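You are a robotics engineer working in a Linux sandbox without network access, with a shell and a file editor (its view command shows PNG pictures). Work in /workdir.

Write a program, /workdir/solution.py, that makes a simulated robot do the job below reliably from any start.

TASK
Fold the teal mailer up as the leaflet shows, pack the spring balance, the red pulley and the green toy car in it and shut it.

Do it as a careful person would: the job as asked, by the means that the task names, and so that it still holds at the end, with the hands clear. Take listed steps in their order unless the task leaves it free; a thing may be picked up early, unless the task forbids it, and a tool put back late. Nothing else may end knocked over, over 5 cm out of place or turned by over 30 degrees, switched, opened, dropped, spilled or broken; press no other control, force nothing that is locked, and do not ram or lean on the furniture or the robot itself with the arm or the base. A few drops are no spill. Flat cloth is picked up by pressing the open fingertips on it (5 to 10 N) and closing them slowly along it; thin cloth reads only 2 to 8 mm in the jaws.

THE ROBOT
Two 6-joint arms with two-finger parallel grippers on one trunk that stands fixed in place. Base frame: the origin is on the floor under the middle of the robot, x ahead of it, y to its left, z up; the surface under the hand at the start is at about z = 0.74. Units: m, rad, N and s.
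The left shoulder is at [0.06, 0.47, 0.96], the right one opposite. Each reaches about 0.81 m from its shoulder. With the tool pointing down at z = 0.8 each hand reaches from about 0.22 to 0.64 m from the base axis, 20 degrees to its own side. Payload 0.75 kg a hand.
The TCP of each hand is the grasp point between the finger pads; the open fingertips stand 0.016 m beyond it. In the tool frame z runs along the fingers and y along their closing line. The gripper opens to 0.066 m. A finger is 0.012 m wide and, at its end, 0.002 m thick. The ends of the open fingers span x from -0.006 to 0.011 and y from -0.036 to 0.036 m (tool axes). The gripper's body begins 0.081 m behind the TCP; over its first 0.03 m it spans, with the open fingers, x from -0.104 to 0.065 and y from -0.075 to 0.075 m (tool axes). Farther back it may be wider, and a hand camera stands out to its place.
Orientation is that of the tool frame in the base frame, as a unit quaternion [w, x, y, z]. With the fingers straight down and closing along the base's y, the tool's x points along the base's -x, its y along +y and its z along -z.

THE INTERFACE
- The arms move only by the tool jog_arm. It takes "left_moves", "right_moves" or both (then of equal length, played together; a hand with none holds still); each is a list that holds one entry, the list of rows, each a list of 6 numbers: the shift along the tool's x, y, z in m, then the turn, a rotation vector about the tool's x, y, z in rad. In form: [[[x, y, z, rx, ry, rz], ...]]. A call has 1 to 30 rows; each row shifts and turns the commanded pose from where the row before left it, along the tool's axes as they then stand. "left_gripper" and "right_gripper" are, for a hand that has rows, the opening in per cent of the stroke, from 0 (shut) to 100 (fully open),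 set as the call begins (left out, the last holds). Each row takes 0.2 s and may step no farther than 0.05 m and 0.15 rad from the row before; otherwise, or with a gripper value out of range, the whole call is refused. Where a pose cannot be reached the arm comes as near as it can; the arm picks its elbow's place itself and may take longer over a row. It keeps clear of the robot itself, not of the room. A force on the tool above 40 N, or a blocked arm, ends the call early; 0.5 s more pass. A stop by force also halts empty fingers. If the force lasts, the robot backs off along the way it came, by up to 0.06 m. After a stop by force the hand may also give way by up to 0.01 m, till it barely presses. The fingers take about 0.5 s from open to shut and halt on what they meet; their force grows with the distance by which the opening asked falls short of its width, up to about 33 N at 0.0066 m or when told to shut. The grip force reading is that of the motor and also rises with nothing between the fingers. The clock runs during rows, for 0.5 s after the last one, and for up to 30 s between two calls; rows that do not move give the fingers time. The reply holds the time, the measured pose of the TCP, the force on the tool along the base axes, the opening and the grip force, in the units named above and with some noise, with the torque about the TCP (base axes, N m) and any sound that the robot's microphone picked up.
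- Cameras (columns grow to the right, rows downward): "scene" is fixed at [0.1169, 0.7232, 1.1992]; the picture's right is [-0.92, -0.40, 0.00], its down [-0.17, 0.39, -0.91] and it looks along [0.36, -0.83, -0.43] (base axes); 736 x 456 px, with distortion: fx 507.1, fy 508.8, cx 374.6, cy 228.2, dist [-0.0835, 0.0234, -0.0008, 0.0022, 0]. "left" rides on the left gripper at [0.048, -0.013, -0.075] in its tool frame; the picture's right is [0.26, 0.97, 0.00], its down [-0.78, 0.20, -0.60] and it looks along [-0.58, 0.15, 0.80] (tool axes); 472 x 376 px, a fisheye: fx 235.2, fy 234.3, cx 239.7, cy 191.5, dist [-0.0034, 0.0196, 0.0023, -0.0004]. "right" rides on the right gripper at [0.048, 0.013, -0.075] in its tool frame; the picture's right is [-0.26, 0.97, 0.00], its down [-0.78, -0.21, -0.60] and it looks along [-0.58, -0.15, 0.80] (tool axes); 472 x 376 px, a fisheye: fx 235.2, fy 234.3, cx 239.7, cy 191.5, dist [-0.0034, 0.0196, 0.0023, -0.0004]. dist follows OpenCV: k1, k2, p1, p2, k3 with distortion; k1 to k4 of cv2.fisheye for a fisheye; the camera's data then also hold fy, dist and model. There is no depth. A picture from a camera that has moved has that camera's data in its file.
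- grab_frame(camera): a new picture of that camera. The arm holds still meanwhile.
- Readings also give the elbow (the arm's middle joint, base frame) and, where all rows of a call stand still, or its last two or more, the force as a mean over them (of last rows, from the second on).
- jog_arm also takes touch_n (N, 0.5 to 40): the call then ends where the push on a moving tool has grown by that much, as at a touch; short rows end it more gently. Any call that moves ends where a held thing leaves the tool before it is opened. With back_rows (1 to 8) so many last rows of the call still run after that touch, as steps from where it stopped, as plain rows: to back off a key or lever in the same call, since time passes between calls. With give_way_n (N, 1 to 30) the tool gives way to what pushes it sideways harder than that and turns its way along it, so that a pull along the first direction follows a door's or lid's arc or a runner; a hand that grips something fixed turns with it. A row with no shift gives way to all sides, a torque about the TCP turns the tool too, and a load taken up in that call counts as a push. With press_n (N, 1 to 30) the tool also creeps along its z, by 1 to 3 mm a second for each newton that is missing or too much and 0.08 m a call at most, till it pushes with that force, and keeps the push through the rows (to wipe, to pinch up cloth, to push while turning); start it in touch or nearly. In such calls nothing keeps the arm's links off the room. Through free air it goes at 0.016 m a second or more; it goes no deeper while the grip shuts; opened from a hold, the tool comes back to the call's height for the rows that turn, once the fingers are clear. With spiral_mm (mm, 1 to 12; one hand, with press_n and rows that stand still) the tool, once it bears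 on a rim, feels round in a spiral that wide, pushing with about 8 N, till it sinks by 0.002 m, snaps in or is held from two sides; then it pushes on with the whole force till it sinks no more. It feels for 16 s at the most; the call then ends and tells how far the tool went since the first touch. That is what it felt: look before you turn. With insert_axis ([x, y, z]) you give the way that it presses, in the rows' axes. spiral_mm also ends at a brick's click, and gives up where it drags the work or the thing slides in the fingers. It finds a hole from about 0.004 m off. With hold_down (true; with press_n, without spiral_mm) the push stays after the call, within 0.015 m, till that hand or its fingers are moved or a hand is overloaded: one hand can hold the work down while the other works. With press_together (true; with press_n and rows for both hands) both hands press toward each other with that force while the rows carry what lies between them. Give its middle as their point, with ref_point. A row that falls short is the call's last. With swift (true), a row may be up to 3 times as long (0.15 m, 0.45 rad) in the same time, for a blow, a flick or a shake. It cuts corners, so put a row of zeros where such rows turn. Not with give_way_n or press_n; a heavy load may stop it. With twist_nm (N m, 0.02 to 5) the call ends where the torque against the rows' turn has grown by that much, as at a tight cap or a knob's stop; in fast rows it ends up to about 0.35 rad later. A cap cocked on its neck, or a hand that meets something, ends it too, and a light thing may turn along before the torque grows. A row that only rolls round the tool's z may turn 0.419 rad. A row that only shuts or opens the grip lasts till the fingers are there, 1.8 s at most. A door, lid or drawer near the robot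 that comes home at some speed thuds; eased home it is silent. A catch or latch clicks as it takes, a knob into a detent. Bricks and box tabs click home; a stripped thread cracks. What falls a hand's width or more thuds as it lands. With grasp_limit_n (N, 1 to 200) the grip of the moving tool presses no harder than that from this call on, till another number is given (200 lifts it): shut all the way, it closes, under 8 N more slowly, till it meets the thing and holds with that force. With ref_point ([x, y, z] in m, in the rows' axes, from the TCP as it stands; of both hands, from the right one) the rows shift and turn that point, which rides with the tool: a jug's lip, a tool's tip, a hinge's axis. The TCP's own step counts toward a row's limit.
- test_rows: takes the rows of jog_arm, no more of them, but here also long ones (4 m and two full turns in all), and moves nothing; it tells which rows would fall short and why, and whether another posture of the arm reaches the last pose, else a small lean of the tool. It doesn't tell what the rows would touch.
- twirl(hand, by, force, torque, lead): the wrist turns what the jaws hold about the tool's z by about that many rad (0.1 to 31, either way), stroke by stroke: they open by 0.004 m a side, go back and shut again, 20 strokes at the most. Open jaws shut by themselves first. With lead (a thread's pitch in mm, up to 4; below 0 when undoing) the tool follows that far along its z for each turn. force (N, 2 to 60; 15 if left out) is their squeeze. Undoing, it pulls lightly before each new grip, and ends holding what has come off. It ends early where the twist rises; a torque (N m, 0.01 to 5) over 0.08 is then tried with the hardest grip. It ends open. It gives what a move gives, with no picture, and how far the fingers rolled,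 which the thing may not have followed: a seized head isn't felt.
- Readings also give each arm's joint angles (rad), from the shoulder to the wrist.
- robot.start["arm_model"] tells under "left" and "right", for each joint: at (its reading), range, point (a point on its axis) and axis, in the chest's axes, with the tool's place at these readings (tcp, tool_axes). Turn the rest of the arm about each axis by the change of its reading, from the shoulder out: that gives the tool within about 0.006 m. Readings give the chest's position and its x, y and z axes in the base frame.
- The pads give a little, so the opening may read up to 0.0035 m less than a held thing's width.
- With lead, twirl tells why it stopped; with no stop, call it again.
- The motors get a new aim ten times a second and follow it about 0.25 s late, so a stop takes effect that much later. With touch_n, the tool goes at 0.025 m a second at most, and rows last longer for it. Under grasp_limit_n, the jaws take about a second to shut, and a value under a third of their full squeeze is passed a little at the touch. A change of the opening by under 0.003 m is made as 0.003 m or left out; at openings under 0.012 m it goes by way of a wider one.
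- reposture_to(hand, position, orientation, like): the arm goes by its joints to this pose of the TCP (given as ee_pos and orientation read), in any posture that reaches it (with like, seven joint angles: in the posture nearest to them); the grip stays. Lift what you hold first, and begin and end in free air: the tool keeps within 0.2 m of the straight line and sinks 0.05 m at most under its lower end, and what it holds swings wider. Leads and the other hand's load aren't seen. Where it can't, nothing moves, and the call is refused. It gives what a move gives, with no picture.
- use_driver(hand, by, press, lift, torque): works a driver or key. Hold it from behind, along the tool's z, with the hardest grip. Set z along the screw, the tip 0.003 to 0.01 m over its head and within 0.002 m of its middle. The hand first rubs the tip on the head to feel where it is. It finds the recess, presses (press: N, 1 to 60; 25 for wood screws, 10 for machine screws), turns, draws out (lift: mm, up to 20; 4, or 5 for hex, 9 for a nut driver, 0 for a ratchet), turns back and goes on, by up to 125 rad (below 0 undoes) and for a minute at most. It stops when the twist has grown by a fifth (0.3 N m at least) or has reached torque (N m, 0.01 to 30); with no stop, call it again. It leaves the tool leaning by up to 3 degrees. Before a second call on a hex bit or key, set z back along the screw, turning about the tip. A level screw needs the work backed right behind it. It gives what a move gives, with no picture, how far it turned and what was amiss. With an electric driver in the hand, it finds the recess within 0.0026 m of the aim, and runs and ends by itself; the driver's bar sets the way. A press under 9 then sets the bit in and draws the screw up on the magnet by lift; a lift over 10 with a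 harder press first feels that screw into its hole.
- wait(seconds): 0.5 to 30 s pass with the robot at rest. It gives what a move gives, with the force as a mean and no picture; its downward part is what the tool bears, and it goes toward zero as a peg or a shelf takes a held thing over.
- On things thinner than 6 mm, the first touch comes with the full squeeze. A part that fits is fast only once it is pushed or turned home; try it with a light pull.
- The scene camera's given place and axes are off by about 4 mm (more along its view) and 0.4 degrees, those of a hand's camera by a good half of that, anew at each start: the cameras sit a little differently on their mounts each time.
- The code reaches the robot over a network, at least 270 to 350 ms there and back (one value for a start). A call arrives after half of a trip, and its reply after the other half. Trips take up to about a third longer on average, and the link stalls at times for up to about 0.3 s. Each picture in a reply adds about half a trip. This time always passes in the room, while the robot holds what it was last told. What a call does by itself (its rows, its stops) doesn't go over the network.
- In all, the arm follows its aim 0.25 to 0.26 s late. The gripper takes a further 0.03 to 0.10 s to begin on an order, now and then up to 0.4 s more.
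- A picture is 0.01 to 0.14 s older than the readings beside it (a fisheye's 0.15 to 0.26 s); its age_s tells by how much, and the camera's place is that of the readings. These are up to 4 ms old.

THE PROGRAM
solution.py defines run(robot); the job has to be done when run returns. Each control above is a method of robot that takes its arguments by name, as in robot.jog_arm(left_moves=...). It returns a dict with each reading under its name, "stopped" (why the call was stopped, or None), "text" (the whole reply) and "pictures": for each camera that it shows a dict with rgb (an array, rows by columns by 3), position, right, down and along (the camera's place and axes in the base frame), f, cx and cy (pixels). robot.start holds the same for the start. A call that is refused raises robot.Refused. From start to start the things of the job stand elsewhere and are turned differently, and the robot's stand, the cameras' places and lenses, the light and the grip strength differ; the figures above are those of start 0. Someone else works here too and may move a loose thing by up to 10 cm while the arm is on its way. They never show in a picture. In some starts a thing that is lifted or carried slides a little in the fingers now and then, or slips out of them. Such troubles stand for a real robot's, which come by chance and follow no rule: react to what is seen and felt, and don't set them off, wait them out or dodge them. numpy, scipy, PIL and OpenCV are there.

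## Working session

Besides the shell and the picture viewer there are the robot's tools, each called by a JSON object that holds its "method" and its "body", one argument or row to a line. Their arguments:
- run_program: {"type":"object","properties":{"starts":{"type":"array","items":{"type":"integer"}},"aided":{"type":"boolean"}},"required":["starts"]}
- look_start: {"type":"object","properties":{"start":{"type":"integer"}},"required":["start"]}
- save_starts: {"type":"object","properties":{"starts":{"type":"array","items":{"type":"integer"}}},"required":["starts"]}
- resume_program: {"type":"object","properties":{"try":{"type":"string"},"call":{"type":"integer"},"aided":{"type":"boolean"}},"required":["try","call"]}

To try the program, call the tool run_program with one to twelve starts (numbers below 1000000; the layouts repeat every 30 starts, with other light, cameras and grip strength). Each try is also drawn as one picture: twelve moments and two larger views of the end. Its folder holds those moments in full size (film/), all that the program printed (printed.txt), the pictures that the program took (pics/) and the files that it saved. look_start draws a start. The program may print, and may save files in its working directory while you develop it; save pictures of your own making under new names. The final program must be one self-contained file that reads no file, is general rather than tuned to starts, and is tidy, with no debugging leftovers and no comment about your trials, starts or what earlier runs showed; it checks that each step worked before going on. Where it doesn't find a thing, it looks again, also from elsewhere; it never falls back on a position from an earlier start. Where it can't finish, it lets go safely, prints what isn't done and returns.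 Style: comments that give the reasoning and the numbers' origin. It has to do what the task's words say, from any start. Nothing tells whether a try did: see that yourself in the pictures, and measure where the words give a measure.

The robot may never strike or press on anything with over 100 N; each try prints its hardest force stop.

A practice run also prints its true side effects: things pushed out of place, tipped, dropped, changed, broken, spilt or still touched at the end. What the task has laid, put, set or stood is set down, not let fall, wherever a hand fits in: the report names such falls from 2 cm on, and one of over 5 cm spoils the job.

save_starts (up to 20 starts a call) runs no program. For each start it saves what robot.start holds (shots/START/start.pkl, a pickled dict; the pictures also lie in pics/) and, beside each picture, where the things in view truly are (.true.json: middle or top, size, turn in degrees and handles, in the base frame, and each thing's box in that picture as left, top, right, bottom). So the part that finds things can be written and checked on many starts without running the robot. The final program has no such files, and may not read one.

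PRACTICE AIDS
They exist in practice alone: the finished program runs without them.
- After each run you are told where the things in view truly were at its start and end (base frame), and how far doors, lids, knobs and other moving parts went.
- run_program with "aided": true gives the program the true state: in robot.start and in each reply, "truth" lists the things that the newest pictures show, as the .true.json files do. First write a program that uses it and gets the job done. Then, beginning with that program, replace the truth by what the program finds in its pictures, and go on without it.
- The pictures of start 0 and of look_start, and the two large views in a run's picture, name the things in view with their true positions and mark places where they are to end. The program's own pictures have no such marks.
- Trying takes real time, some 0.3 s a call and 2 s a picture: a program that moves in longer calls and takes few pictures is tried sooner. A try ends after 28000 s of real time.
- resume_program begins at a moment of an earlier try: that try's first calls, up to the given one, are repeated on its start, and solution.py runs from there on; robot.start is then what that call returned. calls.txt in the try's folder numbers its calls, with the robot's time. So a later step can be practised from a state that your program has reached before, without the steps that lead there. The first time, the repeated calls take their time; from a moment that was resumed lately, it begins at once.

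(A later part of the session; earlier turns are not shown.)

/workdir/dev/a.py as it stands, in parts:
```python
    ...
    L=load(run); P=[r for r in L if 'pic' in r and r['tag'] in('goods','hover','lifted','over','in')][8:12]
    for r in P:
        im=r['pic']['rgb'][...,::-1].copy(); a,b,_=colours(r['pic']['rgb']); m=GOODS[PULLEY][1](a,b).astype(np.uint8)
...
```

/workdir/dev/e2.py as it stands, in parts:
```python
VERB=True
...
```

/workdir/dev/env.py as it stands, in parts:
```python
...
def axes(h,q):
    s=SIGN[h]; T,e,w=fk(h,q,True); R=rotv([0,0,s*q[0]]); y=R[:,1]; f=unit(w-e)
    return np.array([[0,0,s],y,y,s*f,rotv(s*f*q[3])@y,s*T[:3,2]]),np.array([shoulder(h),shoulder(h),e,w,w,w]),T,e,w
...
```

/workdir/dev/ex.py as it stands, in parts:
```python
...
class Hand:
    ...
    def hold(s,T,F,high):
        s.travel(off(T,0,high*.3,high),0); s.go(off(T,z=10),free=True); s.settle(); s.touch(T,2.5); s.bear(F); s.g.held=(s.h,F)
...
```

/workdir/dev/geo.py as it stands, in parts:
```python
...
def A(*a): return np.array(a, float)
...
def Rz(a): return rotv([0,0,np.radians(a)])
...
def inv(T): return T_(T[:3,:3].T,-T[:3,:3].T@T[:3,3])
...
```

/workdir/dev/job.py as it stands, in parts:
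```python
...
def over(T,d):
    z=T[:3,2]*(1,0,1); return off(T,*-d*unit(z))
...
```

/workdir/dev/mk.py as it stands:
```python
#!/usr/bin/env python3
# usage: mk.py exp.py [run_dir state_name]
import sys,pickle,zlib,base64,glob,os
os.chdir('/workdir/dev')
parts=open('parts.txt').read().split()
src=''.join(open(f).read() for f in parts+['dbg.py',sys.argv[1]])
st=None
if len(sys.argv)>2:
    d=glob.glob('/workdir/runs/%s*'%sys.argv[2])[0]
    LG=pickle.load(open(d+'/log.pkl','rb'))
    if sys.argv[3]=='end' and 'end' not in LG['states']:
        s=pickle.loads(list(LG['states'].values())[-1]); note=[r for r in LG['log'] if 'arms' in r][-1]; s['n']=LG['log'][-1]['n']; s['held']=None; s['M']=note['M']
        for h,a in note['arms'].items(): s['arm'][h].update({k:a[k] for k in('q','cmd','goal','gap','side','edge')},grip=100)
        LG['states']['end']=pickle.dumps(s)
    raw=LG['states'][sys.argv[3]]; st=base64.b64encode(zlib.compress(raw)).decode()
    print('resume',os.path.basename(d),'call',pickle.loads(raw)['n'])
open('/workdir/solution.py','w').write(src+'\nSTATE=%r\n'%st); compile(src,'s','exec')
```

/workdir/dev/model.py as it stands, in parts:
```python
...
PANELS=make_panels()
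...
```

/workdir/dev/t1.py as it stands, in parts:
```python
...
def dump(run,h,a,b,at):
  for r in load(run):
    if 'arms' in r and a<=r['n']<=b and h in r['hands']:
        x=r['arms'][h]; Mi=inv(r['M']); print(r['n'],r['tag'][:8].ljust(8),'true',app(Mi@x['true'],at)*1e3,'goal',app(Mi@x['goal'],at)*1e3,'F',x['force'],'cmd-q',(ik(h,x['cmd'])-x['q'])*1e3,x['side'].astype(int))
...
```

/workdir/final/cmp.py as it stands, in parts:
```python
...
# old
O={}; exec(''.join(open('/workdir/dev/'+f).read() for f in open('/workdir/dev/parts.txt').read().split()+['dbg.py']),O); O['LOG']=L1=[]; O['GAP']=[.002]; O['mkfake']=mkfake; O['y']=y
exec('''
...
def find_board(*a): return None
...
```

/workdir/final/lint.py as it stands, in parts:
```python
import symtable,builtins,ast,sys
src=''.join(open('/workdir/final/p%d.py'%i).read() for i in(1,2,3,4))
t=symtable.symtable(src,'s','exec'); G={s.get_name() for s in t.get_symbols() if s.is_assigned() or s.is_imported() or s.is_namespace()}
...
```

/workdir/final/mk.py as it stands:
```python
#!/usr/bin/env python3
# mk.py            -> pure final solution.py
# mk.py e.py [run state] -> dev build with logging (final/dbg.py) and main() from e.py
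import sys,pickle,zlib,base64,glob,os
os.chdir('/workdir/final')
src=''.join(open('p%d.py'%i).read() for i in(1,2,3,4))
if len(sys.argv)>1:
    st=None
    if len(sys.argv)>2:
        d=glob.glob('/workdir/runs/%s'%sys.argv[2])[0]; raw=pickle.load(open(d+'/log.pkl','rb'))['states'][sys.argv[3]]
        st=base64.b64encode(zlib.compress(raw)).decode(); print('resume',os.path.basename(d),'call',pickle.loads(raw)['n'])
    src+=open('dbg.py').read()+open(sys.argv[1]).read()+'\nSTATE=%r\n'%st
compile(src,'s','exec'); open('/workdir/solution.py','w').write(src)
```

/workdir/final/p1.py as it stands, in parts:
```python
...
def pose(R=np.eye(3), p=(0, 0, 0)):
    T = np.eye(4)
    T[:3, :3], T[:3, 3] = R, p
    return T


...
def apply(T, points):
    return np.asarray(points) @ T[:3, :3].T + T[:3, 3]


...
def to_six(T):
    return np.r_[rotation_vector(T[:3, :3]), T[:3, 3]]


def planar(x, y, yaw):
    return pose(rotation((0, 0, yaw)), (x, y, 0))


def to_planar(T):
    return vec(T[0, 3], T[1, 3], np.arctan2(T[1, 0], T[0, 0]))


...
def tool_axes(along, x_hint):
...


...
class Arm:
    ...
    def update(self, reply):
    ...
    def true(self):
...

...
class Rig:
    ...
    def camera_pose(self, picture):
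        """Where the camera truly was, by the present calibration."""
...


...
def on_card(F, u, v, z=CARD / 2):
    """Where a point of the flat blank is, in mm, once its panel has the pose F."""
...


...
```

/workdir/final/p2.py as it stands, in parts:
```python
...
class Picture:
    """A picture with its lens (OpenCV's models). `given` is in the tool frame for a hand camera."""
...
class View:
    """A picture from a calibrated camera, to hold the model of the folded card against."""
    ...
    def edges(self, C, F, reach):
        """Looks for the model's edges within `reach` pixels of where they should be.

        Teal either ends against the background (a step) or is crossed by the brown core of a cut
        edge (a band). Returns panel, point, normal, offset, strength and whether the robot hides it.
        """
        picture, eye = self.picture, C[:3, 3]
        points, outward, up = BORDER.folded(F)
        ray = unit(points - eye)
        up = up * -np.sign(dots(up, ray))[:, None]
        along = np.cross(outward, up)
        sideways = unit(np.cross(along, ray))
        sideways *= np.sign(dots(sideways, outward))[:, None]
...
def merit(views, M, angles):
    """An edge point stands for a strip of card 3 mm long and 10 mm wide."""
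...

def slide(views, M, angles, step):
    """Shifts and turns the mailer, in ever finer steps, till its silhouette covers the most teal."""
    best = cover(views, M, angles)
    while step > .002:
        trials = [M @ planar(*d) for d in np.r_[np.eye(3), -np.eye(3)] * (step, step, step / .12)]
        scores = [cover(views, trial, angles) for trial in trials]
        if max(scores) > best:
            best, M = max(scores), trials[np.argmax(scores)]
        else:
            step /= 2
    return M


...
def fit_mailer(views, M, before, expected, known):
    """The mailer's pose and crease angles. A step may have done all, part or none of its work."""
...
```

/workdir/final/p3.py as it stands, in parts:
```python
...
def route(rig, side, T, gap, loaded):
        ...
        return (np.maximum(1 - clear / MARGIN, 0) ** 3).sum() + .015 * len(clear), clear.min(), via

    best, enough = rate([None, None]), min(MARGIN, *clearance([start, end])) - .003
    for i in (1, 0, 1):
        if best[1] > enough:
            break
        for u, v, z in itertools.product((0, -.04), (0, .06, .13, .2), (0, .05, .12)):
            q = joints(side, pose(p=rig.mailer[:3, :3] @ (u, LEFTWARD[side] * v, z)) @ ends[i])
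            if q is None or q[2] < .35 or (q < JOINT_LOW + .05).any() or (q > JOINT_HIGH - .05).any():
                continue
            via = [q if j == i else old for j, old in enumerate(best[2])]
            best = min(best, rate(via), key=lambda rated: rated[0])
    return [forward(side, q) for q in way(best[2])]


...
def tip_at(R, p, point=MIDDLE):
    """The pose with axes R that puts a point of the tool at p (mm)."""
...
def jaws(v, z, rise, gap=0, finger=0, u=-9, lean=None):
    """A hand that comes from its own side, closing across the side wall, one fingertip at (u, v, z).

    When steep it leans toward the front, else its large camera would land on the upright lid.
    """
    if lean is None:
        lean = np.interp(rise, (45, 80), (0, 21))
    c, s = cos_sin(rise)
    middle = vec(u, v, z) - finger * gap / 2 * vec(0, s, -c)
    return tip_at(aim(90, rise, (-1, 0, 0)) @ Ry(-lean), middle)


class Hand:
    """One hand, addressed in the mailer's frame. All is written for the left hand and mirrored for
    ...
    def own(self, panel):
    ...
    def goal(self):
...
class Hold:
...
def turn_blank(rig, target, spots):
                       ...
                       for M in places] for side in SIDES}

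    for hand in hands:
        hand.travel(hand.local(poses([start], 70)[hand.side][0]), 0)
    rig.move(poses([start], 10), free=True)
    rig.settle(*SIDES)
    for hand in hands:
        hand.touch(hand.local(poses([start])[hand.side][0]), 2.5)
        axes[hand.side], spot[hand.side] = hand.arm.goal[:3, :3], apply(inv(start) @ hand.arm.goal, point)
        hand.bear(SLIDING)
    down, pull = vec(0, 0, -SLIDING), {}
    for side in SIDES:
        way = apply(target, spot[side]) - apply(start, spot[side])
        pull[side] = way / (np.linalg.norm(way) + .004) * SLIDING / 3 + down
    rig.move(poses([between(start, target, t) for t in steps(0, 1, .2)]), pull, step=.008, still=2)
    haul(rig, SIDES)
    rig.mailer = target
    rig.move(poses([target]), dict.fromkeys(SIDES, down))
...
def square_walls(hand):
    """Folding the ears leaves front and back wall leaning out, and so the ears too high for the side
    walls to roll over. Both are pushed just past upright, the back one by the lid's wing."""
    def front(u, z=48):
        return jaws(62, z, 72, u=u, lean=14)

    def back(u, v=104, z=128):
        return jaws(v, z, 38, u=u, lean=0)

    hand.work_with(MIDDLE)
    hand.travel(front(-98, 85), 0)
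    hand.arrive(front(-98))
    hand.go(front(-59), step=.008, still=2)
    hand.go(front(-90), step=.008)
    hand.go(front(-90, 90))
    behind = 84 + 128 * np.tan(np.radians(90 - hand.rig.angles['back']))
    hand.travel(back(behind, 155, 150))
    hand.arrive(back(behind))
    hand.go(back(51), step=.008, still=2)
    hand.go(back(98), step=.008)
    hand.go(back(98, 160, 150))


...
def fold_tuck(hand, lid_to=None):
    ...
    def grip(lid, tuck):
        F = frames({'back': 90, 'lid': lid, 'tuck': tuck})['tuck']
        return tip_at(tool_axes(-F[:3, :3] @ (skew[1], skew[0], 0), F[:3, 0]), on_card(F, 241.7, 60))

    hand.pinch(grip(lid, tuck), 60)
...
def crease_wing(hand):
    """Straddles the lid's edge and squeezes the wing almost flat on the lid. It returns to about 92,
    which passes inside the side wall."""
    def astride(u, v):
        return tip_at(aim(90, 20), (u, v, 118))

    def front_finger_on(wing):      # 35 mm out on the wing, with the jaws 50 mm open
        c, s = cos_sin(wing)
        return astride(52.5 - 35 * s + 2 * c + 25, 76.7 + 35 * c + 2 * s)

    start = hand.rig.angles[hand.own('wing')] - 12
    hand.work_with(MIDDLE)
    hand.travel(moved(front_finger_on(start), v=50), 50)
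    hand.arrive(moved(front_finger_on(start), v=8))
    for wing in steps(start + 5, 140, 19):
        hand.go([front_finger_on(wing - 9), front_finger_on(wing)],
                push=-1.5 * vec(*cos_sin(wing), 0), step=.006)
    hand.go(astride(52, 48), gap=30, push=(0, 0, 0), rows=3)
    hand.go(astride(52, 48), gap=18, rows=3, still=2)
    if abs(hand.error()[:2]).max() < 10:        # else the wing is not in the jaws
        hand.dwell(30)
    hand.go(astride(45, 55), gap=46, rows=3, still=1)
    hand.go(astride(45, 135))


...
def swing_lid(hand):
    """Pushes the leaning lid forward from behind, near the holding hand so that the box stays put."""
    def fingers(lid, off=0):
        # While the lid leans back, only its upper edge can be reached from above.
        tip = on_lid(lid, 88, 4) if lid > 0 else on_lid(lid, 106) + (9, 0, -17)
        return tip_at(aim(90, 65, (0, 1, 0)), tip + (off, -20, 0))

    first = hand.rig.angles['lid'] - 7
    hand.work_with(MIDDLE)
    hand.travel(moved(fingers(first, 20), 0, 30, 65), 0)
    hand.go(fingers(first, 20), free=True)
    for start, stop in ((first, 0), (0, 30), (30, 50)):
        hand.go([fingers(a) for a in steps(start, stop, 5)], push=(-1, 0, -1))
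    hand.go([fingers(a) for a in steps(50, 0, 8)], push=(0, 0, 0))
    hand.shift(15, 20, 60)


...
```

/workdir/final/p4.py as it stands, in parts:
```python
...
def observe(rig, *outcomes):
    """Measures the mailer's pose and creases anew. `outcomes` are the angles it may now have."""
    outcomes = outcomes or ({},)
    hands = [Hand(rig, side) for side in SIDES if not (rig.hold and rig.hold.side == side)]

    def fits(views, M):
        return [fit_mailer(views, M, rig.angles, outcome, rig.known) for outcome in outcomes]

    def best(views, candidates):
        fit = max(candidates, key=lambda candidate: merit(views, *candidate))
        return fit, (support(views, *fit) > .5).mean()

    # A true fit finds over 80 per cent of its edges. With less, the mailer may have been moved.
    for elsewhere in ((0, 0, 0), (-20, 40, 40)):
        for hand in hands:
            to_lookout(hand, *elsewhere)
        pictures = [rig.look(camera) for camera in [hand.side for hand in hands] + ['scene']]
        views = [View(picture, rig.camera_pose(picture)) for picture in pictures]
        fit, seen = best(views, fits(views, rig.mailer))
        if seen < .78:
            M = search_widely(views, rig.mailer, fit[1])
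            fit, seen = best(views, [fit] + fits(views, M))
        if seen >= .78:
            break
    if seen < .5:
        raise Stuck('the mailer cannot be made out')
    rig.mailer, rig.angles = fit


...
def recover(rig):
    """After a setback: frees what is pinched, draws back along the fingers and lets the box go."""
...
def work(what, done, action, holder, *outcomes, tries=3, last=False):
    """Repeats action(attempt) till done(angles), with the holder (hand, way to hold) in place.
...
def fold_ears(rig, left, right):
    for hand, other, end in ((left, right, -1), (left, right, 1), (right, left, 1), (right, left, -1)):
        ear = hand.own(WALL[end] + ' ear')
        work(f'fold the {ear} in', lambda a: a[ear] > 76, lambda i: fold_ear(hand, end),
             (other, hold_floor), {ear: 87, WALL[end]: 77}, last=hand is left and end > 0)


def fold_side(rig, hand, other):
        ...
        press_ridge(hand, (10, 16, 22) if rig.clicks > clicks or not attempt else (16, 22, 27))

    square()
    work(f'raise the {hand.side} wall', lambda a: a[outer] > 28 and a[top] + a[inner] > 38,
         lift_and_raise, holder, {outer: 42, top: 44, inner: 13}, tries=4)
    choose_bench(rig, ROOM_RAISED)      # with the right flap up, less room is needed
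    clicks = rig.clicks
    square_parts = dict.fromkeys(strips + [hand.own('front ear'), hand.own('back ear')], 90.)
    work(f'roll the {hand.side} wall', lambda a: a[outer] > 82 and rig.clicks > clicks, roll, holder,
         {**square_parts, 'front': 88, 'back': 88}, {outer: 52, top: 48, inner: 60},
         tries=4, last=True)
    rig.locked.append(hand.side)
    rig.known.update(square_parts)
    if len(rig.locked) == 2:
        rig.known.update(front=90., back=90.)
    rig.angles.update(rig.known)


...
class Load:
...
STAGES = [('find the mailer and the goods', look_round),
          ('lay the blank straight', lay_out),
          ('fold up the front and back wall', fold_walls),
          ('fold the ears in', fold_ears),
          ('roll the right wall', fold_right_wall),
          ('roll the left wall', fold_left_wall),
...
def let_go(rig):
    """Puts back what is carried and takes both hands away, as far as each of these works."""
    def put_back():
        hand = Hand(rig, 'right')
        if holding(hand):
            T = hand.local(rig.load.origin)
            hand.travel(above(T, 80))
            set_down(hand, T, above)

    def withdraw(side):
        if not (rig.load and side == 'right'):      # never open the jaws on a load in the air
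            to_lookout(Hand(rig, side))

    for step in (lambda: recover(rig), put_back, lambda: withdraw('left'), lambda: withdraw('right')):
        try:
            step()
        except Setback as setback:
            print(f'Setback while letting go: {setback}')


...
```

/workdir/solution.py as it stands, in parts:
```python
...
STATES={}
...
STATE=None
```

```bash
cd /workdir; cat dev/ed.py; cat > /tmp/e.py <<'E'
import sys; sys.path.insert(0,'/workdir/dev')
def sub(f,*prs):
    f='/workdir/final/'+f; s=open(f).read()
    for a,b in prs:
        assert s.count(a)==1,(f,a,s.count(a)); s=s.replace(a,b)
    open(f,'w').write(s)
sub('p2.py',
("""edge (a band). Returns panel, point, normal, offset, strength and whether the robot hides it.""","""edge (a band). Returns panel, point, normal, offset, strength and what the robot hides."""),
("""Shifts and turns the mailer, in ever finer steps, till its silhouette covers the most teal.""","""Shifts and turns the mailer in ever finer steps till its silhouette covers the most teal."""))
sub('p3.py',
("""            if q is None or q[2] < .35 or (q < JOINT_LOW + .05).any() or (q > JOINT_HIGH - .05).any():
""","""            if q is None or q[2] < .35 or np.min([q - JOINT_LOW, JOINT_HIGH - q]) < .05:
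"""),
('''"""A hand that comes from its own side, closing across the side wall, one fingertip at (u, v, z).''','''"""A hand that comes from its own side and closes across the side wall, one tip at (u, v, z).'''),
("""        axes[hand.side], spot[hand.side] = hand.arm.goal[:3, :3], apply(inv(start) @ hand.arm.goal, point)
""","""        axes[hand.side] = hand.arm.goal[:3, :3]
        spot[hand.side] = apply(inv(start) @ hand.arm.goal, point)
"""),
('''"""Folding the ears leaves front and back wall leaning out, and so the ears too high for the side
    walls to roll over. Both are pushed just past upright, the back one by the lid's wing."""''','''"""Folding the ears leaves front and back wall leaning out, and so the ears too high for the
    side walls to roll over. Both are pushed just past upright, the back one by the lid's wing."""'''),
("""        return tip_at(tool_axes(-F[:3, :3] @ (skew[1], skew[0], 0), F[:3, 0]), on_card(F, 241.7, 60))
""","""        R = tool_axes(-F[:3, :3] @ (skew[1], skew[0], 0), F[:3, 0])
        return tip_at(R, on_card(F, 241.7, 60))
"""),
('''"""Straddles the lid's edge and squeezes the wing almost flat on the lid. It returns to about 92,
    which passes inside the side wall."""''','''"""Straddles the lid's edge and squeezes the wing almost flat on the lid. It returns to about
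    92 degrees, which passes inside the side wall."""'''),
('''"""Pushes the leaning lid forward from behind, near the holding hand so that the box stays put."""''','''"""Pushes the leaning lid forward from behind, near the holding hand so that the box stays."""'''))
sub('p4.py',
("""    for hand, other, end in ((left, right, -1), (left, right, 1), (right, left, 1), (right, left, -1)):
        ear = hand.own(WALL[end] + ' ear')
""","""    for hand, end in ((left, -1), (left, 1), (right, 1), (right, -1)):
        ear, other = hand.own(WALL[end] + ' ear'), right if hand is left else left
"""),
("""    work(f'roll the {hand.side} wall', lambda a: a[outer] > 82 and rig.clicks > clicks, roll, holder,
         {**square_parts, 'front': 88, 'back': 88}, {outer: 52, top: 48, inner: 60},
""","""    work(f'roll the {hand.side} wall', lambda a: a[outer] > 82 and rig.clicks > clicks, roll,
         holder, {**square_parts, 'front': 88, 'back': 88}, {outer: 52, top: 48, inner: 60},
"""),
("""    for step in (lambda: recover(rig), put_back, lambda: withdraw('left'), lambda: withdraw('right')):
""","""    for step in (lambda: recover(rig), put_back,
                 lambda: withdraw('left'), lambda: withdraw('right')):
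"""))
E
python3 /tmp/e.py; head -5 /tmp/e.py > /dev/null
cat > final/ed.py <<'E'
def sub(f,*prs):
    f='/workdir/final/'+f; s=open(f).read()
    for a,b in prs:
        assert s.count(a)==1,(f,a,s.count(a)); s=s.replace(a,b)
    open(f,'w').write(s)
E
cat > final/dbg.py <<'E'


# ---------------- development logging ----------------
import sys,base64,zlib,traceback,pickle,time
np.set_printoptions(suppress=True,linewidth=200,precision=1)
LONG={'front wall':'front','back wall':'back','tuck flap':'tuck'}
for _s in SIDES: LONG.update({_s+' outer wall':_s+' outer',_s+' wall top':_s+' top',_s+' inner wall':_s+' inner',_s+' lid wing':_s+' wing'})
def short(k): w=k.split(); return k if len(w)==1 else (w[1] if len(w)==2 else w[1][0]+'ear')+w[0][0].upper()
OUT=[]; LOG=[]; STATES={}; D=dict(n=0,last={},D=np.eye(4)); VERB=False
def say(*a): OUT.append('%d '%D['n']+' '.join(str(x) for x in a))
_print=print
def print(*a): say('PRINT',*a); _print(*a)
def truth_ang(tr): return {LONG.get(t['name'][12:],t['name'][12:]):t['now'] for t in tr or [] if t['name'].startswith('teal mailer ') and 'now' in t}
def merged(n):
    T={}
    for r in LOG[-n:]:
        for t in r.get('truth') or []: T[t['name']]=t
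    return list(T.values())
def truth_M(tr):
    T={t['name']:t for t in tr}; a=[(0,0)]; b=[T['teal mailer']['centre'][:2]]; y=[]
    for n,p,ax in(('front wall',(-54,0),90),('back wall',(54,0),-90),('left outer wall',(0,88.2),0),('right outer wall',(0,-88.2),180)):
        t=T.get('teal mailer '+n)
        if t: a.append(p); b.append(t['pivot'][:2]); y.append((np.degrees(np.arctan2(t['axis'][1],t['axis'][0]))-ax+180)%360-180)
    R=Rz(np.mean(y+[T['teal mailer']['yaw']+90])); return pose(R,[*(np.mean(b,0)-R[:2,:2]@np.mean(a,0)/1e3),.74])
def has_mailer(tr): return any(t['name']=='teal mailer' for t in tr)
def who():
    f=sys._getframe(2); out=[]
    while f and len(out)<2:
        n=f.f_code.co_name
        if n not in('go','shift','move','_move','<lambda>'): out.append(n)
        f=f.f_back
    return '<'.join(out)
def _call(rig,name,_f=Rig.call,**kw):
    try: r=_f(rig,name,**kw)
    finally: D['n']+=1
    D['reply']=r
    if name!='grab_frame':
        D['last']=r
        notes=[ln for ln in r['text'].split('\n') if not ln.startswith(('clock','left_','right_','chest','left joints','right joints','stops so far'))]
        if notes and name=='jog_arm': say('   !',' | '.join(notes)[:260])
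    return r
Rig.call=_call
def _move(rig,goals,*a,_f=Rig.move,**kw):
    tag=who(); ok=_f(rig,goals,*a,**kw); Mi=inv(rig.mailer); A=rig.arms
    LOG.append(dict(n=D['n'],tag=tag,clock=D['last'].get('clock'),M=rig.mailer,truth=D['last'].get('truth') if VERB else None,arms={h:dict(q=x.q,goal=x.goal,true=x.true(),gap=x.gap,force=x.force) for h,x in A.items()}))
    say(tag,*['%s at%s e%s F%s g%.1f/%.0f'%(h[0],apply(Mi@A[h].true(),A[h].point)*1e3,Mi[:3,:3]@(apply(A[h].true(),A[h].point)-apply(A[h].goal,A[h].point))*1e3,np.round(Mi[:3,:3]@A[h].force).astype(int),A[h].gap,D['last'].get(h+'_grasp_force',0)) for h in goals],
        ' '.join('%s:%.0f'%(short(k),v) for k,v in sorted(truth_ang(D['last'].get('truth')).items()) if abs(v)>=2) if VERB else '')
    return ok
Rig.move=_move
def _look(rig,cam,_f=Rig.look):
    p=_f(rig,cam); c=D['reply']['pictures'][cam]
    LOG.append(dict(n=D['n'],tag=who(),pic=dict(c,name=cam,X=p.given,q=p.q,rgb=cv2.imencode('.jpg',c['rgb'],[1,96,cv2.IMWRITE_JPEG_SAMPLING_FACTOR,cv2.IMWRITE_JPEG_SAMPLING_FACTOR_444])[1]),truth=D['reply'].get('truth'),T=rig.camera_pose(p),M=rig.mailer,ang=dict(rig.angles)))
    return p
Rig.look=_look
def support(v,M,a,_f=support):
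    s=_f(v,M,a); D['seen']=(s>.5).mean(); return s
def search_widely(*a,_f=search_widely): say('WIDE SEARCH',round(D['seen'],2)); return _f(*a)
def observe(rig,*outcomes,_f=observe):
    M0,a0=rig.mailer,dict(rig.angles); n=3-bool(rig.hold); tag=who()
    try: _f(rig,*outcomes)
    finally:
        tr=merged(n); d=to_planar(inv(M0)@rig.mailer); out='OBS %s t%d seen %.2f moved %.0f %.0f %.1f'%(tag,D['last'].get('clock',0),D.get('seen',0),d[0]*1e3,d[1]*1e3,np.degrees(d[2])); Mt=None; At=truth_ang(tr); ex=outcomes[0] if outcomes else {}
        if has_mailer(tr):
            Mt=D['D']@truth_M(tr); e=to_planar(inv(Mt)@rig.mailer)
            if np.hypot(*e[:2])>.002 or abs(e[2])>.015: out+=' ERR %.1f %.1f %.1f'%(e[0]*1e3,e[1]*1e3,np.degrees(e[2]))
        LOG.append(dict(n=D['n'],tag=tag,obs=n,M0=M0,Mt=Mt,ang0=a0,outcomes=outcomes,known=dict(rig.known),angt=At))
        say(out,*['%s:%.0f/%.0f'%(short(k),v,At.get(k,-99)) for k,v in rig.angles.items() if k in ex or(k in At and abs(v-At[k])>5)])
def calibrate(rig,_f=calibrate):
    m=_f(rig); D['misfit']=m; return m
def add_sighting(rig,p,_f=add_sighting):
    t=time.process_time(); r=_f(rig,p); say('SIGHT',p.camera,r,len(rig.sightings),len(rig.places),'misfit %.1f'%max(D.get('misfit',[0])),to_planar(rig.mailer)*(1e3,1e3,57.3),'%.1fs'%(time.process_time()-t)); return r
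def choose_bench(rig,room,_f=choose_bench): _f(rig,room); say('BENCH',to_planar(rig.bench)*(1e3,1e3,57.3),'board',to_planar(rig.board)*(1e3,1e3,57.3))
def find_good(p,C,good,plane,reach,_f=find_good):
    P=_f(p,C,good,plane,reach); t=[t for t in merged(1) if good.name in t['name']]
    if P is None: say('GOOD',good.name,who(),None); return P
    e=to_planar(inv(D['D']@pose(Rz(t[0]['yaw']),t[0]['centre']))@P) if t else np.zeros(3)
    say('GOOD',good.name,who(),np.round(apply(inv(D['rig'].mailer),P[:3,3])*1e3),'rel',np.round(to_planar(inv(plane)@P)*(1e3,1e3,57.3)) if reach==.09 else '','err',np.round(e[:2]*1e3),round((np.degrees(e[2])+90)%180-90),t and t[0].get('tilt')); return P
def snapshot(rig,name):
    d={k:v for k,v in rig.__dict__.items() if k not in('robot','arms','hold','load','sightings')}; d['arms']={h:dict(a.__dict__) for h,a in rig.arms.items()}
    d['hold']=rig.hold and (rig.hold.side,rig.hold.how.__name__,rig.hold.force); d['n']=D['n']; d['D']=D['D']
    STATES[name]=pickle.dumps(d); say('== state',name)
FAKE={h+k:v for h in SIDES for k,v in(('_ee_pos',[.3,0,1]),('_orientation',[0,0,1,0]),('_joint angles',[1]*7),('_finger_gap',0),('_force',[0,0,0]))}
def restore(robot):
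    if 'left_ee_pos' not in robot.start: robot.start.update(FAKE)
    rig=Rig(robot); d=pickle.loads(zlib.decompress(base64.b64decode(STATE))); D['n'],D['D']=d.pop('n'),d.pop('D'); arms=d.pop('arms'); h=d.pop('hold'); rig.__dict__.update(d)
    for s in arms: rig.arms[s].__dict__.update(arms[s])
    rig.hold=h and Hold(h[0],globals()[h[1]],h[2]); return rig
def carry_out(rig,stage,_f=carry_out):
    try: _f(rig,stage)
    except Exception: say('Error '+' < '.join(f.name+':%d'%f.lineno for f in traceback.extract_tb(sys.exc_info()[2])[::-1][:6])); raise
    if stage is lay_out and has_mailer(merged(3)): D['D']=rig.mailer@inv(truth_M(merged(3))); say('D',to_planar(inv(rig.mailer)@D['D']@rig.mailer)*(1e3,1e3,57.3),'dq',np.r_[rig.arms['left'].offsets,rig.arms['right'].offsets]*1e3)
    snapshot(rig,stage.__name__)
_run,_Rig=run,Rig
def run(robot):
    global Rig
    rig=D['rig']=restore(robot) if STATE else Rig(robot)
    Rig=lambda r:rig
    try: main(rig,Hand(rig,'left'),Hand(rig,'right'))
    except Exception: say('Error '+' < '.join(f.name+':%d'%f.lineno for f in traceback.extract_tb(sys.exc_info()[2])[::-1][:5])+' '+traceback.format_exc().strip().split('\n')[-1]); _print(OUT[-1][-200:])
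    Rig=_Rig; snapshot(rig,'end'); pickle.dump(dict(log=LOG,states=STATES),open('log.pkl','wb')); open('out.txt','w').write('\n'.join(OUT)+'\n')
def stages(rig,first=0,last=99): STAGES[:]=STAGES[first:last]; _run(rig.robot)
E
cat > final/e.py <<'E'
def main(rig,left,right): stages(rig)
E
python3 final/lint.py | grep -v 'unused local'; cat dev/o.sh dev/o2.sh
```

```text
def sub(f,*pairs):
    s=open(f).read()
    for a,b in pairs:
        assert s.count(a)==1,(f,a,s.count(a)); s=s.replace(a,b)
    open(f,'w').write(s)
def between(f,a,b,new):
    s=open(f).read(); i=s.index(a); j=s.index(b,i) if b else len(s); open(f,'w').write(s[:i]+new+s[j:])
unused globals {'name', 'run'}
stored never read set()
#!/bin/bash
# o.sh RUN [grep pattern] : out.txt of all tries of a run
cd /workdir; r=${1:-$(ls runs | tail -1 | cut -c1-3)}
for d in $(ls -d runs/${r} 2>/dev/null || ls -d runs/${r}*); do echo $d; sed 's/M\[[^]]*\] y[-0-9.]* t0//;s/bear/b/g;s/fear/f/g;s/inner/i/g;s/outer/o/g;s/top\([LR]\)/t\1/g;s/wing/w/g;s/front:/F:/;s/back:/B:/;s/  */ /g;s/\[ /[/g' $d/out.txt | grep -E "${2:-.}" | cut -c1-${W:-170}; done
#!/bin/bash
# o2.sh RUN from to [regex to drop fields]
cd /workdir; W=260 dev/o.sh "$1" | awk -v a=$2 -v b=$3 '$1>=a && $1<=b' | grep -v -E '^[0-9]+ (bear|b|touch|anchor) ' | sed -E "s/(B|${4:-b[LR]|f[LR]}):-?[0-9]+ ?//g;s/M\[[^]]*\] //;s/\.([] ])/\1/g" | cut -c1-${WW:-130}
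```

```bash
cd /workdir; cat > final/env.py <<'E'
import sys,os,glob,pickle,time
exec(''.join(open('/workdir/final/p%d.py'%i).read() for i in(1,2,3,4)))
np.set_printoptions(suppress=True,linewidth=200,precision=2)
def load(run):
    L=pickle.load(open('/workdir/runs/%s/log.pkl'%run,'rb'))['log']
    for r in L:
        if 'pic' in r and r['pic']['rgb'].ndim<3: r['pic']['rgb']=cv2.imdecode(r['pic']['rgb'],1)
    return L
class NoRig: arms={}
def pic_of(c):
    p=Picture(NoRig,dict(pictures={c['name']:c}),c['name'])
    if c['name']!='scene': p.given,p.q=c['X'],c['q']
    return p
OLD={'front':'front','back':'back','lid':'lid','tuck':'tuck'}
for s in SIDES:
    for a,b in(('fear','front ear'),('bear','back ear'),('outer','outer'),('top','top'),('inner','inner'),('wing','wing')): OLD[a+s[0].upper()]=s+' '+b
def new(d): return {OLD.get(k,k):float(v) for k,v in d.items() if OLD.get(k,k) in PANELS}
def short(k): w=k.split(); return k if len(w)==1 else (w[1] if len(w)==2 else w[1][0]+'ear')+w[0][0].upper()
E
cat > final/t_track.py <<'E'
exec(open('/workdir/final/env.py').read())
for run in sys.argv[1].split(','):
    L=load(run); ang=dict.fromkeys(PANELS,0.); known={f'{s} {t}':0. for s in SIDES for t in STRIPS}; locked=0
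    for i,r in enumerate(L):
        if 'obs' not in r: continue
        views=[View(pic_of(p['pic']),p['T']) for p in L[i-r['obs']:i]]; ex=new(r['expect']); At=new(r['angt'])
        for k in ex: 
            if known.get(k)==0:
                for t in STRIPS: known.pop(k.split()[0]+' '+t,None)
        t=time.time(); M,a=fit_mailer(views,r['M0'],ang,ex,known); seen=(support(views,M,a)>.5).mean(); e=to_planar(inv(r['Mt'])@M)*(1e3,1e3,57.3) if r['Mt'] is not None else np.zeros(3)
        bad=[k for k in At if k in a and abs(a[k]-At[k])>5]
        if bad or seen<.83 or np.hypot(*e[:2])>2: print(run,r['n'],r['tag'],'%.1fs seen %.2f'%(time.time()-t,seen),e,*['%s:%.0f/%.0f'%(short(k),a[k],At[k]) for k in bad])
        ang=a
        if r['tag'].startswith('roll') and a[[k for k in ex if 'outer' in k][0]]>82:
            known.update({k:90. for k in ex if ' ' in k}); locked+=1
            if locked==2: known.update(front=90.,back=90.)
            ang.update(known)
E
(python3 final/t_track.py 063_start17 > /tmp/a.txt 2>&1 &) ; time python3 final/t_track.py 063_start15; sleep 5; cat /tmp/a.txt
```

```text
063_start15 367 recentred 0.4s seen 0.99 [-0.29 -0.81 -0.07] innerR:19/10 topR:33/41
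063_start15 439 roll outerR 1.1s seen 0.99 [-0.13 -0.49 -0.21] topR:76/91
063_start15 530 roll outerL 0.9s seen 0.98 [-0.43 -1.42 -0.28] topL:77/90
063_start15 538 held 0.1s seen 0.98 [ 0.09 -2.28  0.12]
063_start15 551 tuck 0.5s seen 0.99 [ 0.33 -2.34  0.33]
063_start15 564 wingL 0.5s seen 0.98 [ 0.71 -2.74  0.4 ]
063_start15 645 held 0.2s seen 0.99 [ 0.58 -2.45  0.27]
063_start15 778 held 0.2s seen 0.99 [ 0.43 -2.41  0.19]
063_start15 789 swing 0.6s seen 0.95 [ 0.26 -3.18  0.  ]
063_start17 341 raise outerR 0.5s seen 0.90 [-0.02 -0.31  0.22] fearR:81/75
063_start17 373 recentred 0.5s seen 0.94 [-0.13 -0.91  0.21] topR:-17/-0
063_start17 512 roll outerR 1.0s seen 0.97 [-0.18 -0.53  0.21] topR:62/89 innerR:85/90
063_start17 605 roll outerL 0.9s seen 0.97 [-0.09 -1.32 -0.12] topL:72/91
063_start17 641 wingL 0.5s seen 0.88 [ 1.15 -1.87  0.46]
063_start17 722 held 0.2s seen 0.96 [ 0.73 -1.87  0.2 ]
063_start17 881 swing 0.4s seen 0.88 [ 0.03 -2.49 -0.04]
real	0m21.181s
user	0m20.852s
sys	0m0.177s
```

```bash
cd /workdir; cat > final/t_cal.py <<'E'
exec(open('/workdir/final/env.py').read())
FAKE={h+k:v for h in SIDES for k,v in(('_ee_pos',[.3,0,1]),('_orientation',[0,0,1,0]),('_joint angles',[1]*7),('_finger_gap',0),('_force',[0,0,0]))}
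class R: start=FAKE
for run in sys.argv[1].split(','):
    L=load(run); rig=Rig(R); t=time.time(); n=0; out=''
    P=[r for r in L if 'pic' in r and r['tag'] in('cal','survey','')][:40]
    tags=[r['tag'] for r in L if 'pic' in r][:30]
    P=[r for r in L if 'pic' in r]; P=P[:[r['tag'] for r in P].index('_')]
    for r in P:
        if r['tag']=='board':
            f=find_board(pic_of(r['pic']),rig.camera_pose(pic_of(r['pic']))); out+=' board %.0f '%f[1]; continue
        if r['pic']['name']=='left' and len(P)-P.index(r)<=6 and (len(P)-P.index(r))%3==0 and P[P.index(r)+2]['pic']['name']=='scene': rig.mailer=r['M']; rig.places.append(rig.mailer)
        ok=add_sighting(rig,pic_of(r['pic'])); out+='+' if ok else '-'
    last=[r for r in L if 'obs' in r][0]
    d=[to_six(inv(inv(last['M0'])@r['T'])@inv(rig.mailer)@rig.camera_pose(pic_of(r['pic'])))*(57.3,57.3,57.3,1e3,1e3,1e3) for r in [r for r in L if 'pic' in r and r['tag']=='_'][:2]]
    print(run,out,len(rig.sightings),len(rig.places),'misfit %.1f'%calibrate(rig).max(),'%.0fs'%(time.time()-t),*d)
E
sed -i 's/P.index(r)/k/g; s/for r in P:$/for k,r in enumerate(P):/' final/t_cal.py
(python3 final/t_cal.py 063_start17,063_start18 > /tmp/a.txt 2>&1 &) ; time python3 final/t_cal.py 063_start15,063_start6; sleep 5; cat /tmp/a.txt
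```

```text
063_start15 ++++++ board 2 ++++++++++++++++ 22 3 misfit 0.9 6s [ 0.    0.04  0.   -0.33 -0.15  0.05] [-0.01 -0.02  0.   -0.25  0.01  0.11]
063_start6 ++++++ board 6 ++++++++++++++++ 22 3 misfit 1.0 6s [-0.01  0.06 -0.02 -0.34 -0.11  0.18] [ 0.01  0.01  0.01 -0.17 -0.26 -0.47]
063_start17 ++++++ board 1 ++++++++++++++++ 22 3 misfit 1.2 7s [ 0.05  0.01  0.01 -0.14  0.09 -0.01] [-0.02 -0.02  0.03  0.02 -0.51  0.3 ]
063_start18 ++++++ board 3 +++++++++++++++++++ 25 4 misfit 1.0 8s [-0.01  0.04 -0.   -0.19 -0.08 -0.11] [-0.    0.02  0.01 -0.47 -0.07 -0.96]
real	0m14.179s
user	0m13.480s
sys	0m0.291s
```

```bash
cd /workdir; sed 's/rig.mailer=r\[.M.\]; rig.places.append(rig.mailer)/pass/' final/t_cal.py > /tmp/t_cal2.py; (python3 /tmp/t_cal2.py 063_start15,063_start6,063_start17,063_start18 > /tmp/a.txt 2>&1 &)
cat > final/t_wide.py <<'E'
exec(open('/workdir/final/env.py').read())
rng=np.random.default_rng(0)
for run in sys.argv[1].split(','):
    L=load(run); O=[i for i,r in enumerate(L) if 'obs' in r and r['Mt'] is not None]; prev=None
    for i in O[::4]:
        r=L[i]; views=[View(pic_of(p['pic']),p['T']) for p in L[i-r['obs']:i]]; ex=new(r['expect']); ang=new(r['ang0'])
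        a=rng.uniform(0,7); d=rng.choice([.03,.06,.1]); M0=r['M0']@planar(d*np.cos(a),d*np.sin(a),rng.uniform(-.3,.3)); t=time.time()
        fit=fit_mailer(views,M0,ang,ex,{}); seen=s0=(support(views,*fit)>.5).mean()
        if seen<.78:
            M=search_widely(views,M0,fit[1]); fit=max([fit,fit_mailer(views,M,ang,ex,{})],key=lambda f:merit(views,*f)); seen=(support(views,*fit)>.5).mean()
        e=to_planar(inv(r['Mt'])@fit[0])*(1e3,1e3,57.3); At=new(r['angt']); bad=[k for k in At if abs(fit[1][k]-At[k])>8]
        print(run,r['tag'],d,'%.2f %.2f %.1fs'%(s0,seen,time.time()-t),e,*['%s:%.0f/%.0f'%(short(k),fit[1][k],At[k]) for k in bad])
E
time python3 final/t_wide.py 063_start1,063_start3; cat /tmp/a.txt
```

```text
Traceback (most recent call last):
  File "/workdir/final/t_wide.py", line 8, in <module>
    fit=fit_mailer(views,M0,ang,ex,{}); seen=s0=(support(views,*fit)>.5).mean()
  File "<string>", line 968, in fit_mailer
  File "<string>", line 929, in refine
  File "<string>", line 925, in state
KeyError: 'floor'

real	0m1.045s
user	0m0.817s
sys	0m0.118s
```

```bash
cd /workdir; sed -i "s/ang=new(r\['ang0'\])/ang=dict(new(r['ang0']),floor=0.)/" final/t_wide.py; time python3 final/t_wide.py 063_start1,063_start3; cat /tmp/a.txt
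```

```text
063_start1 held 0.06 0.99 0.99 0.2s [ 0.1   0.24 -0.09]
063_start1 front 0.03 0.99 0.99 1.2s [-0.74  0.5   0.02]
063_start1 held 0.06 0.93 0.93 0.2s [-0.14  0.4   0.02]
063_start1 lift innerR 0.06 0.90 0.90 0.2s [ 0.33  0.92 -0.01]
063_start1 lift innerL 0.1 0.34 0.34 0.5s [ 35.56 -50.88  13.65]
063_start1 tuck 0.03 0.97 0.97 0.5s [-0.48 -1.57 -0.09]
063_start1 wingR 0.03 0.99 0.99 0.4s [0.27 1.37 0.29]
063_start1 packed 0.1 0.98 0.98 0.4s [-0.01  0.24  0.09]
063_start3 held 0.03 0.99 0.99 0.2s [-0.59 -0.21  0.1 ]
063_start3 front 0.03 0.98 0.98 1.3s [ 0.45 -1.21 -0.23]
063_start3 held 0.06 0.93 0.93 0.2s [ 0.83 -1.53 -0.12]
063_start3 lift innerR 0.1 0.93 0.93 0.5s [ 0.6  -1.11 -0.16]
063_start3 lift innerL 0.1 0.97 0.97 0.2s [-0.13 -1.33  0.21]
063_start3 tuck 0.06 0.98 0.98 0.5s [-0.01 -2.87  0.28]
063_start3 wingR 0.06 0.95 0.95 0.6s [ 0.88 -0.51 -0.21]
063_start3 packed 0.06 0.99 0.99 0.5s [-0.14 -1.45  0.2 ]
real	0m9.477s
user	0m9.565s
sys	0m0.243s
```

```bash
cd /workdir; cat /tmp/a.txt; sed -i "s/search_widely(views,M0,fit\[1\])/search_widely(views,M0,{**ang,**ex})/; s/O\[::4\]/O[::2]/; s/rng.choice(\[.03,.06,.1\])/.1/; s/^        print(run/        if s0<.78 or bad or np.hypot(*e[:2])>4: print(run/" final/t_wide.py; time python3 final/t_wide.py 063_start1,063_start3,063_start10,063_start12; cat /tmp/a.txt
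```

```text
063_start1 roll outerR 0.1 0.95 0.95 0.9s [ 0.    0.64 -0.19] topR:70/90
063_start1 roll outerL 0.1 0.95 0.95 0.9s [-0.19  0.07  0.06] topL:61/89
063_start3 roll outerR 0.1 0.99 0.99 0.9s [ 0.33 -1.16  0.02] topR:66/90
063_start3 roll outerL 0.1 0.98 0.98 0.9s [-0.02 -1.35 -0.12] topL:70/90
063_start10 roll outerR 0.1 0.99 0.99 0.9s [ 0.21 -0.1  -0.28] topR:73/86
063_start10 roll outerL 0.1 0.99 0.99 0.9s [ 0.2  -0.25  0.11] topL:62/89
063_start12 fearL 0.1 0.31 0.93 1.5s [ 0.4  -0.44  0.3 ]
063_start12 roll outerR 0.1 0.98 0.98 0.9s [-0.18  0.19 -0.01] topR:61/89
063_start12 held 0.1 0.17 0.94 0.5s [ 0.66 -2.37  0.14]
063_start15 ++++++ board 2 ++++++++++++++++ 22 3 misfit 0.9 7s [ 0.    0.04  0.   -0.33 -0.14  0.05] [-0.01 -0.02  0.   -0.25  0.01  0.09]
063_start6 ++++++ board 6 ++++++++++++++++ 19 2 misfit 0.9 7s [ 0.22 -1.68  1.11  1.74  2.7   4.3 ] [  0.1    2.     0.67 -24.75  -2.6    6.94]
063_start17 ++++++ board 1 ++++++++++++++++ 19 2 misfit 1.1 8s [ -0.4    3.28  -2.09 -13.01  -5.    -4.43] [-0.05 -0.58 -3.82 -5.46 -5.43  0.82]
063_start18 ++++++ board 3 +++++++++++++++++++ 22 3 misfit 0.9 9s [ 0.01  0.03 -0.   -0.16 -0.11 -0.07] [-0.01  0.02  0.03 -0.29 -0.14 -0.89]
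real	0m43.431s
user	0m49.291s
sys	0m0.301s
```

```bash
cd /workdir; python3 - <<'E'
import sys; sys.path.insert(0,'final')
from ed import sub
sub('p4.py',("M = search_widely(views, rig.mailer, fit[1])","M = search_widely(views, rig.mailer, {**rig.angles, **outcomes[0]})"))
E
python3 final/mk.py e.py
```

```text
(no output)
```

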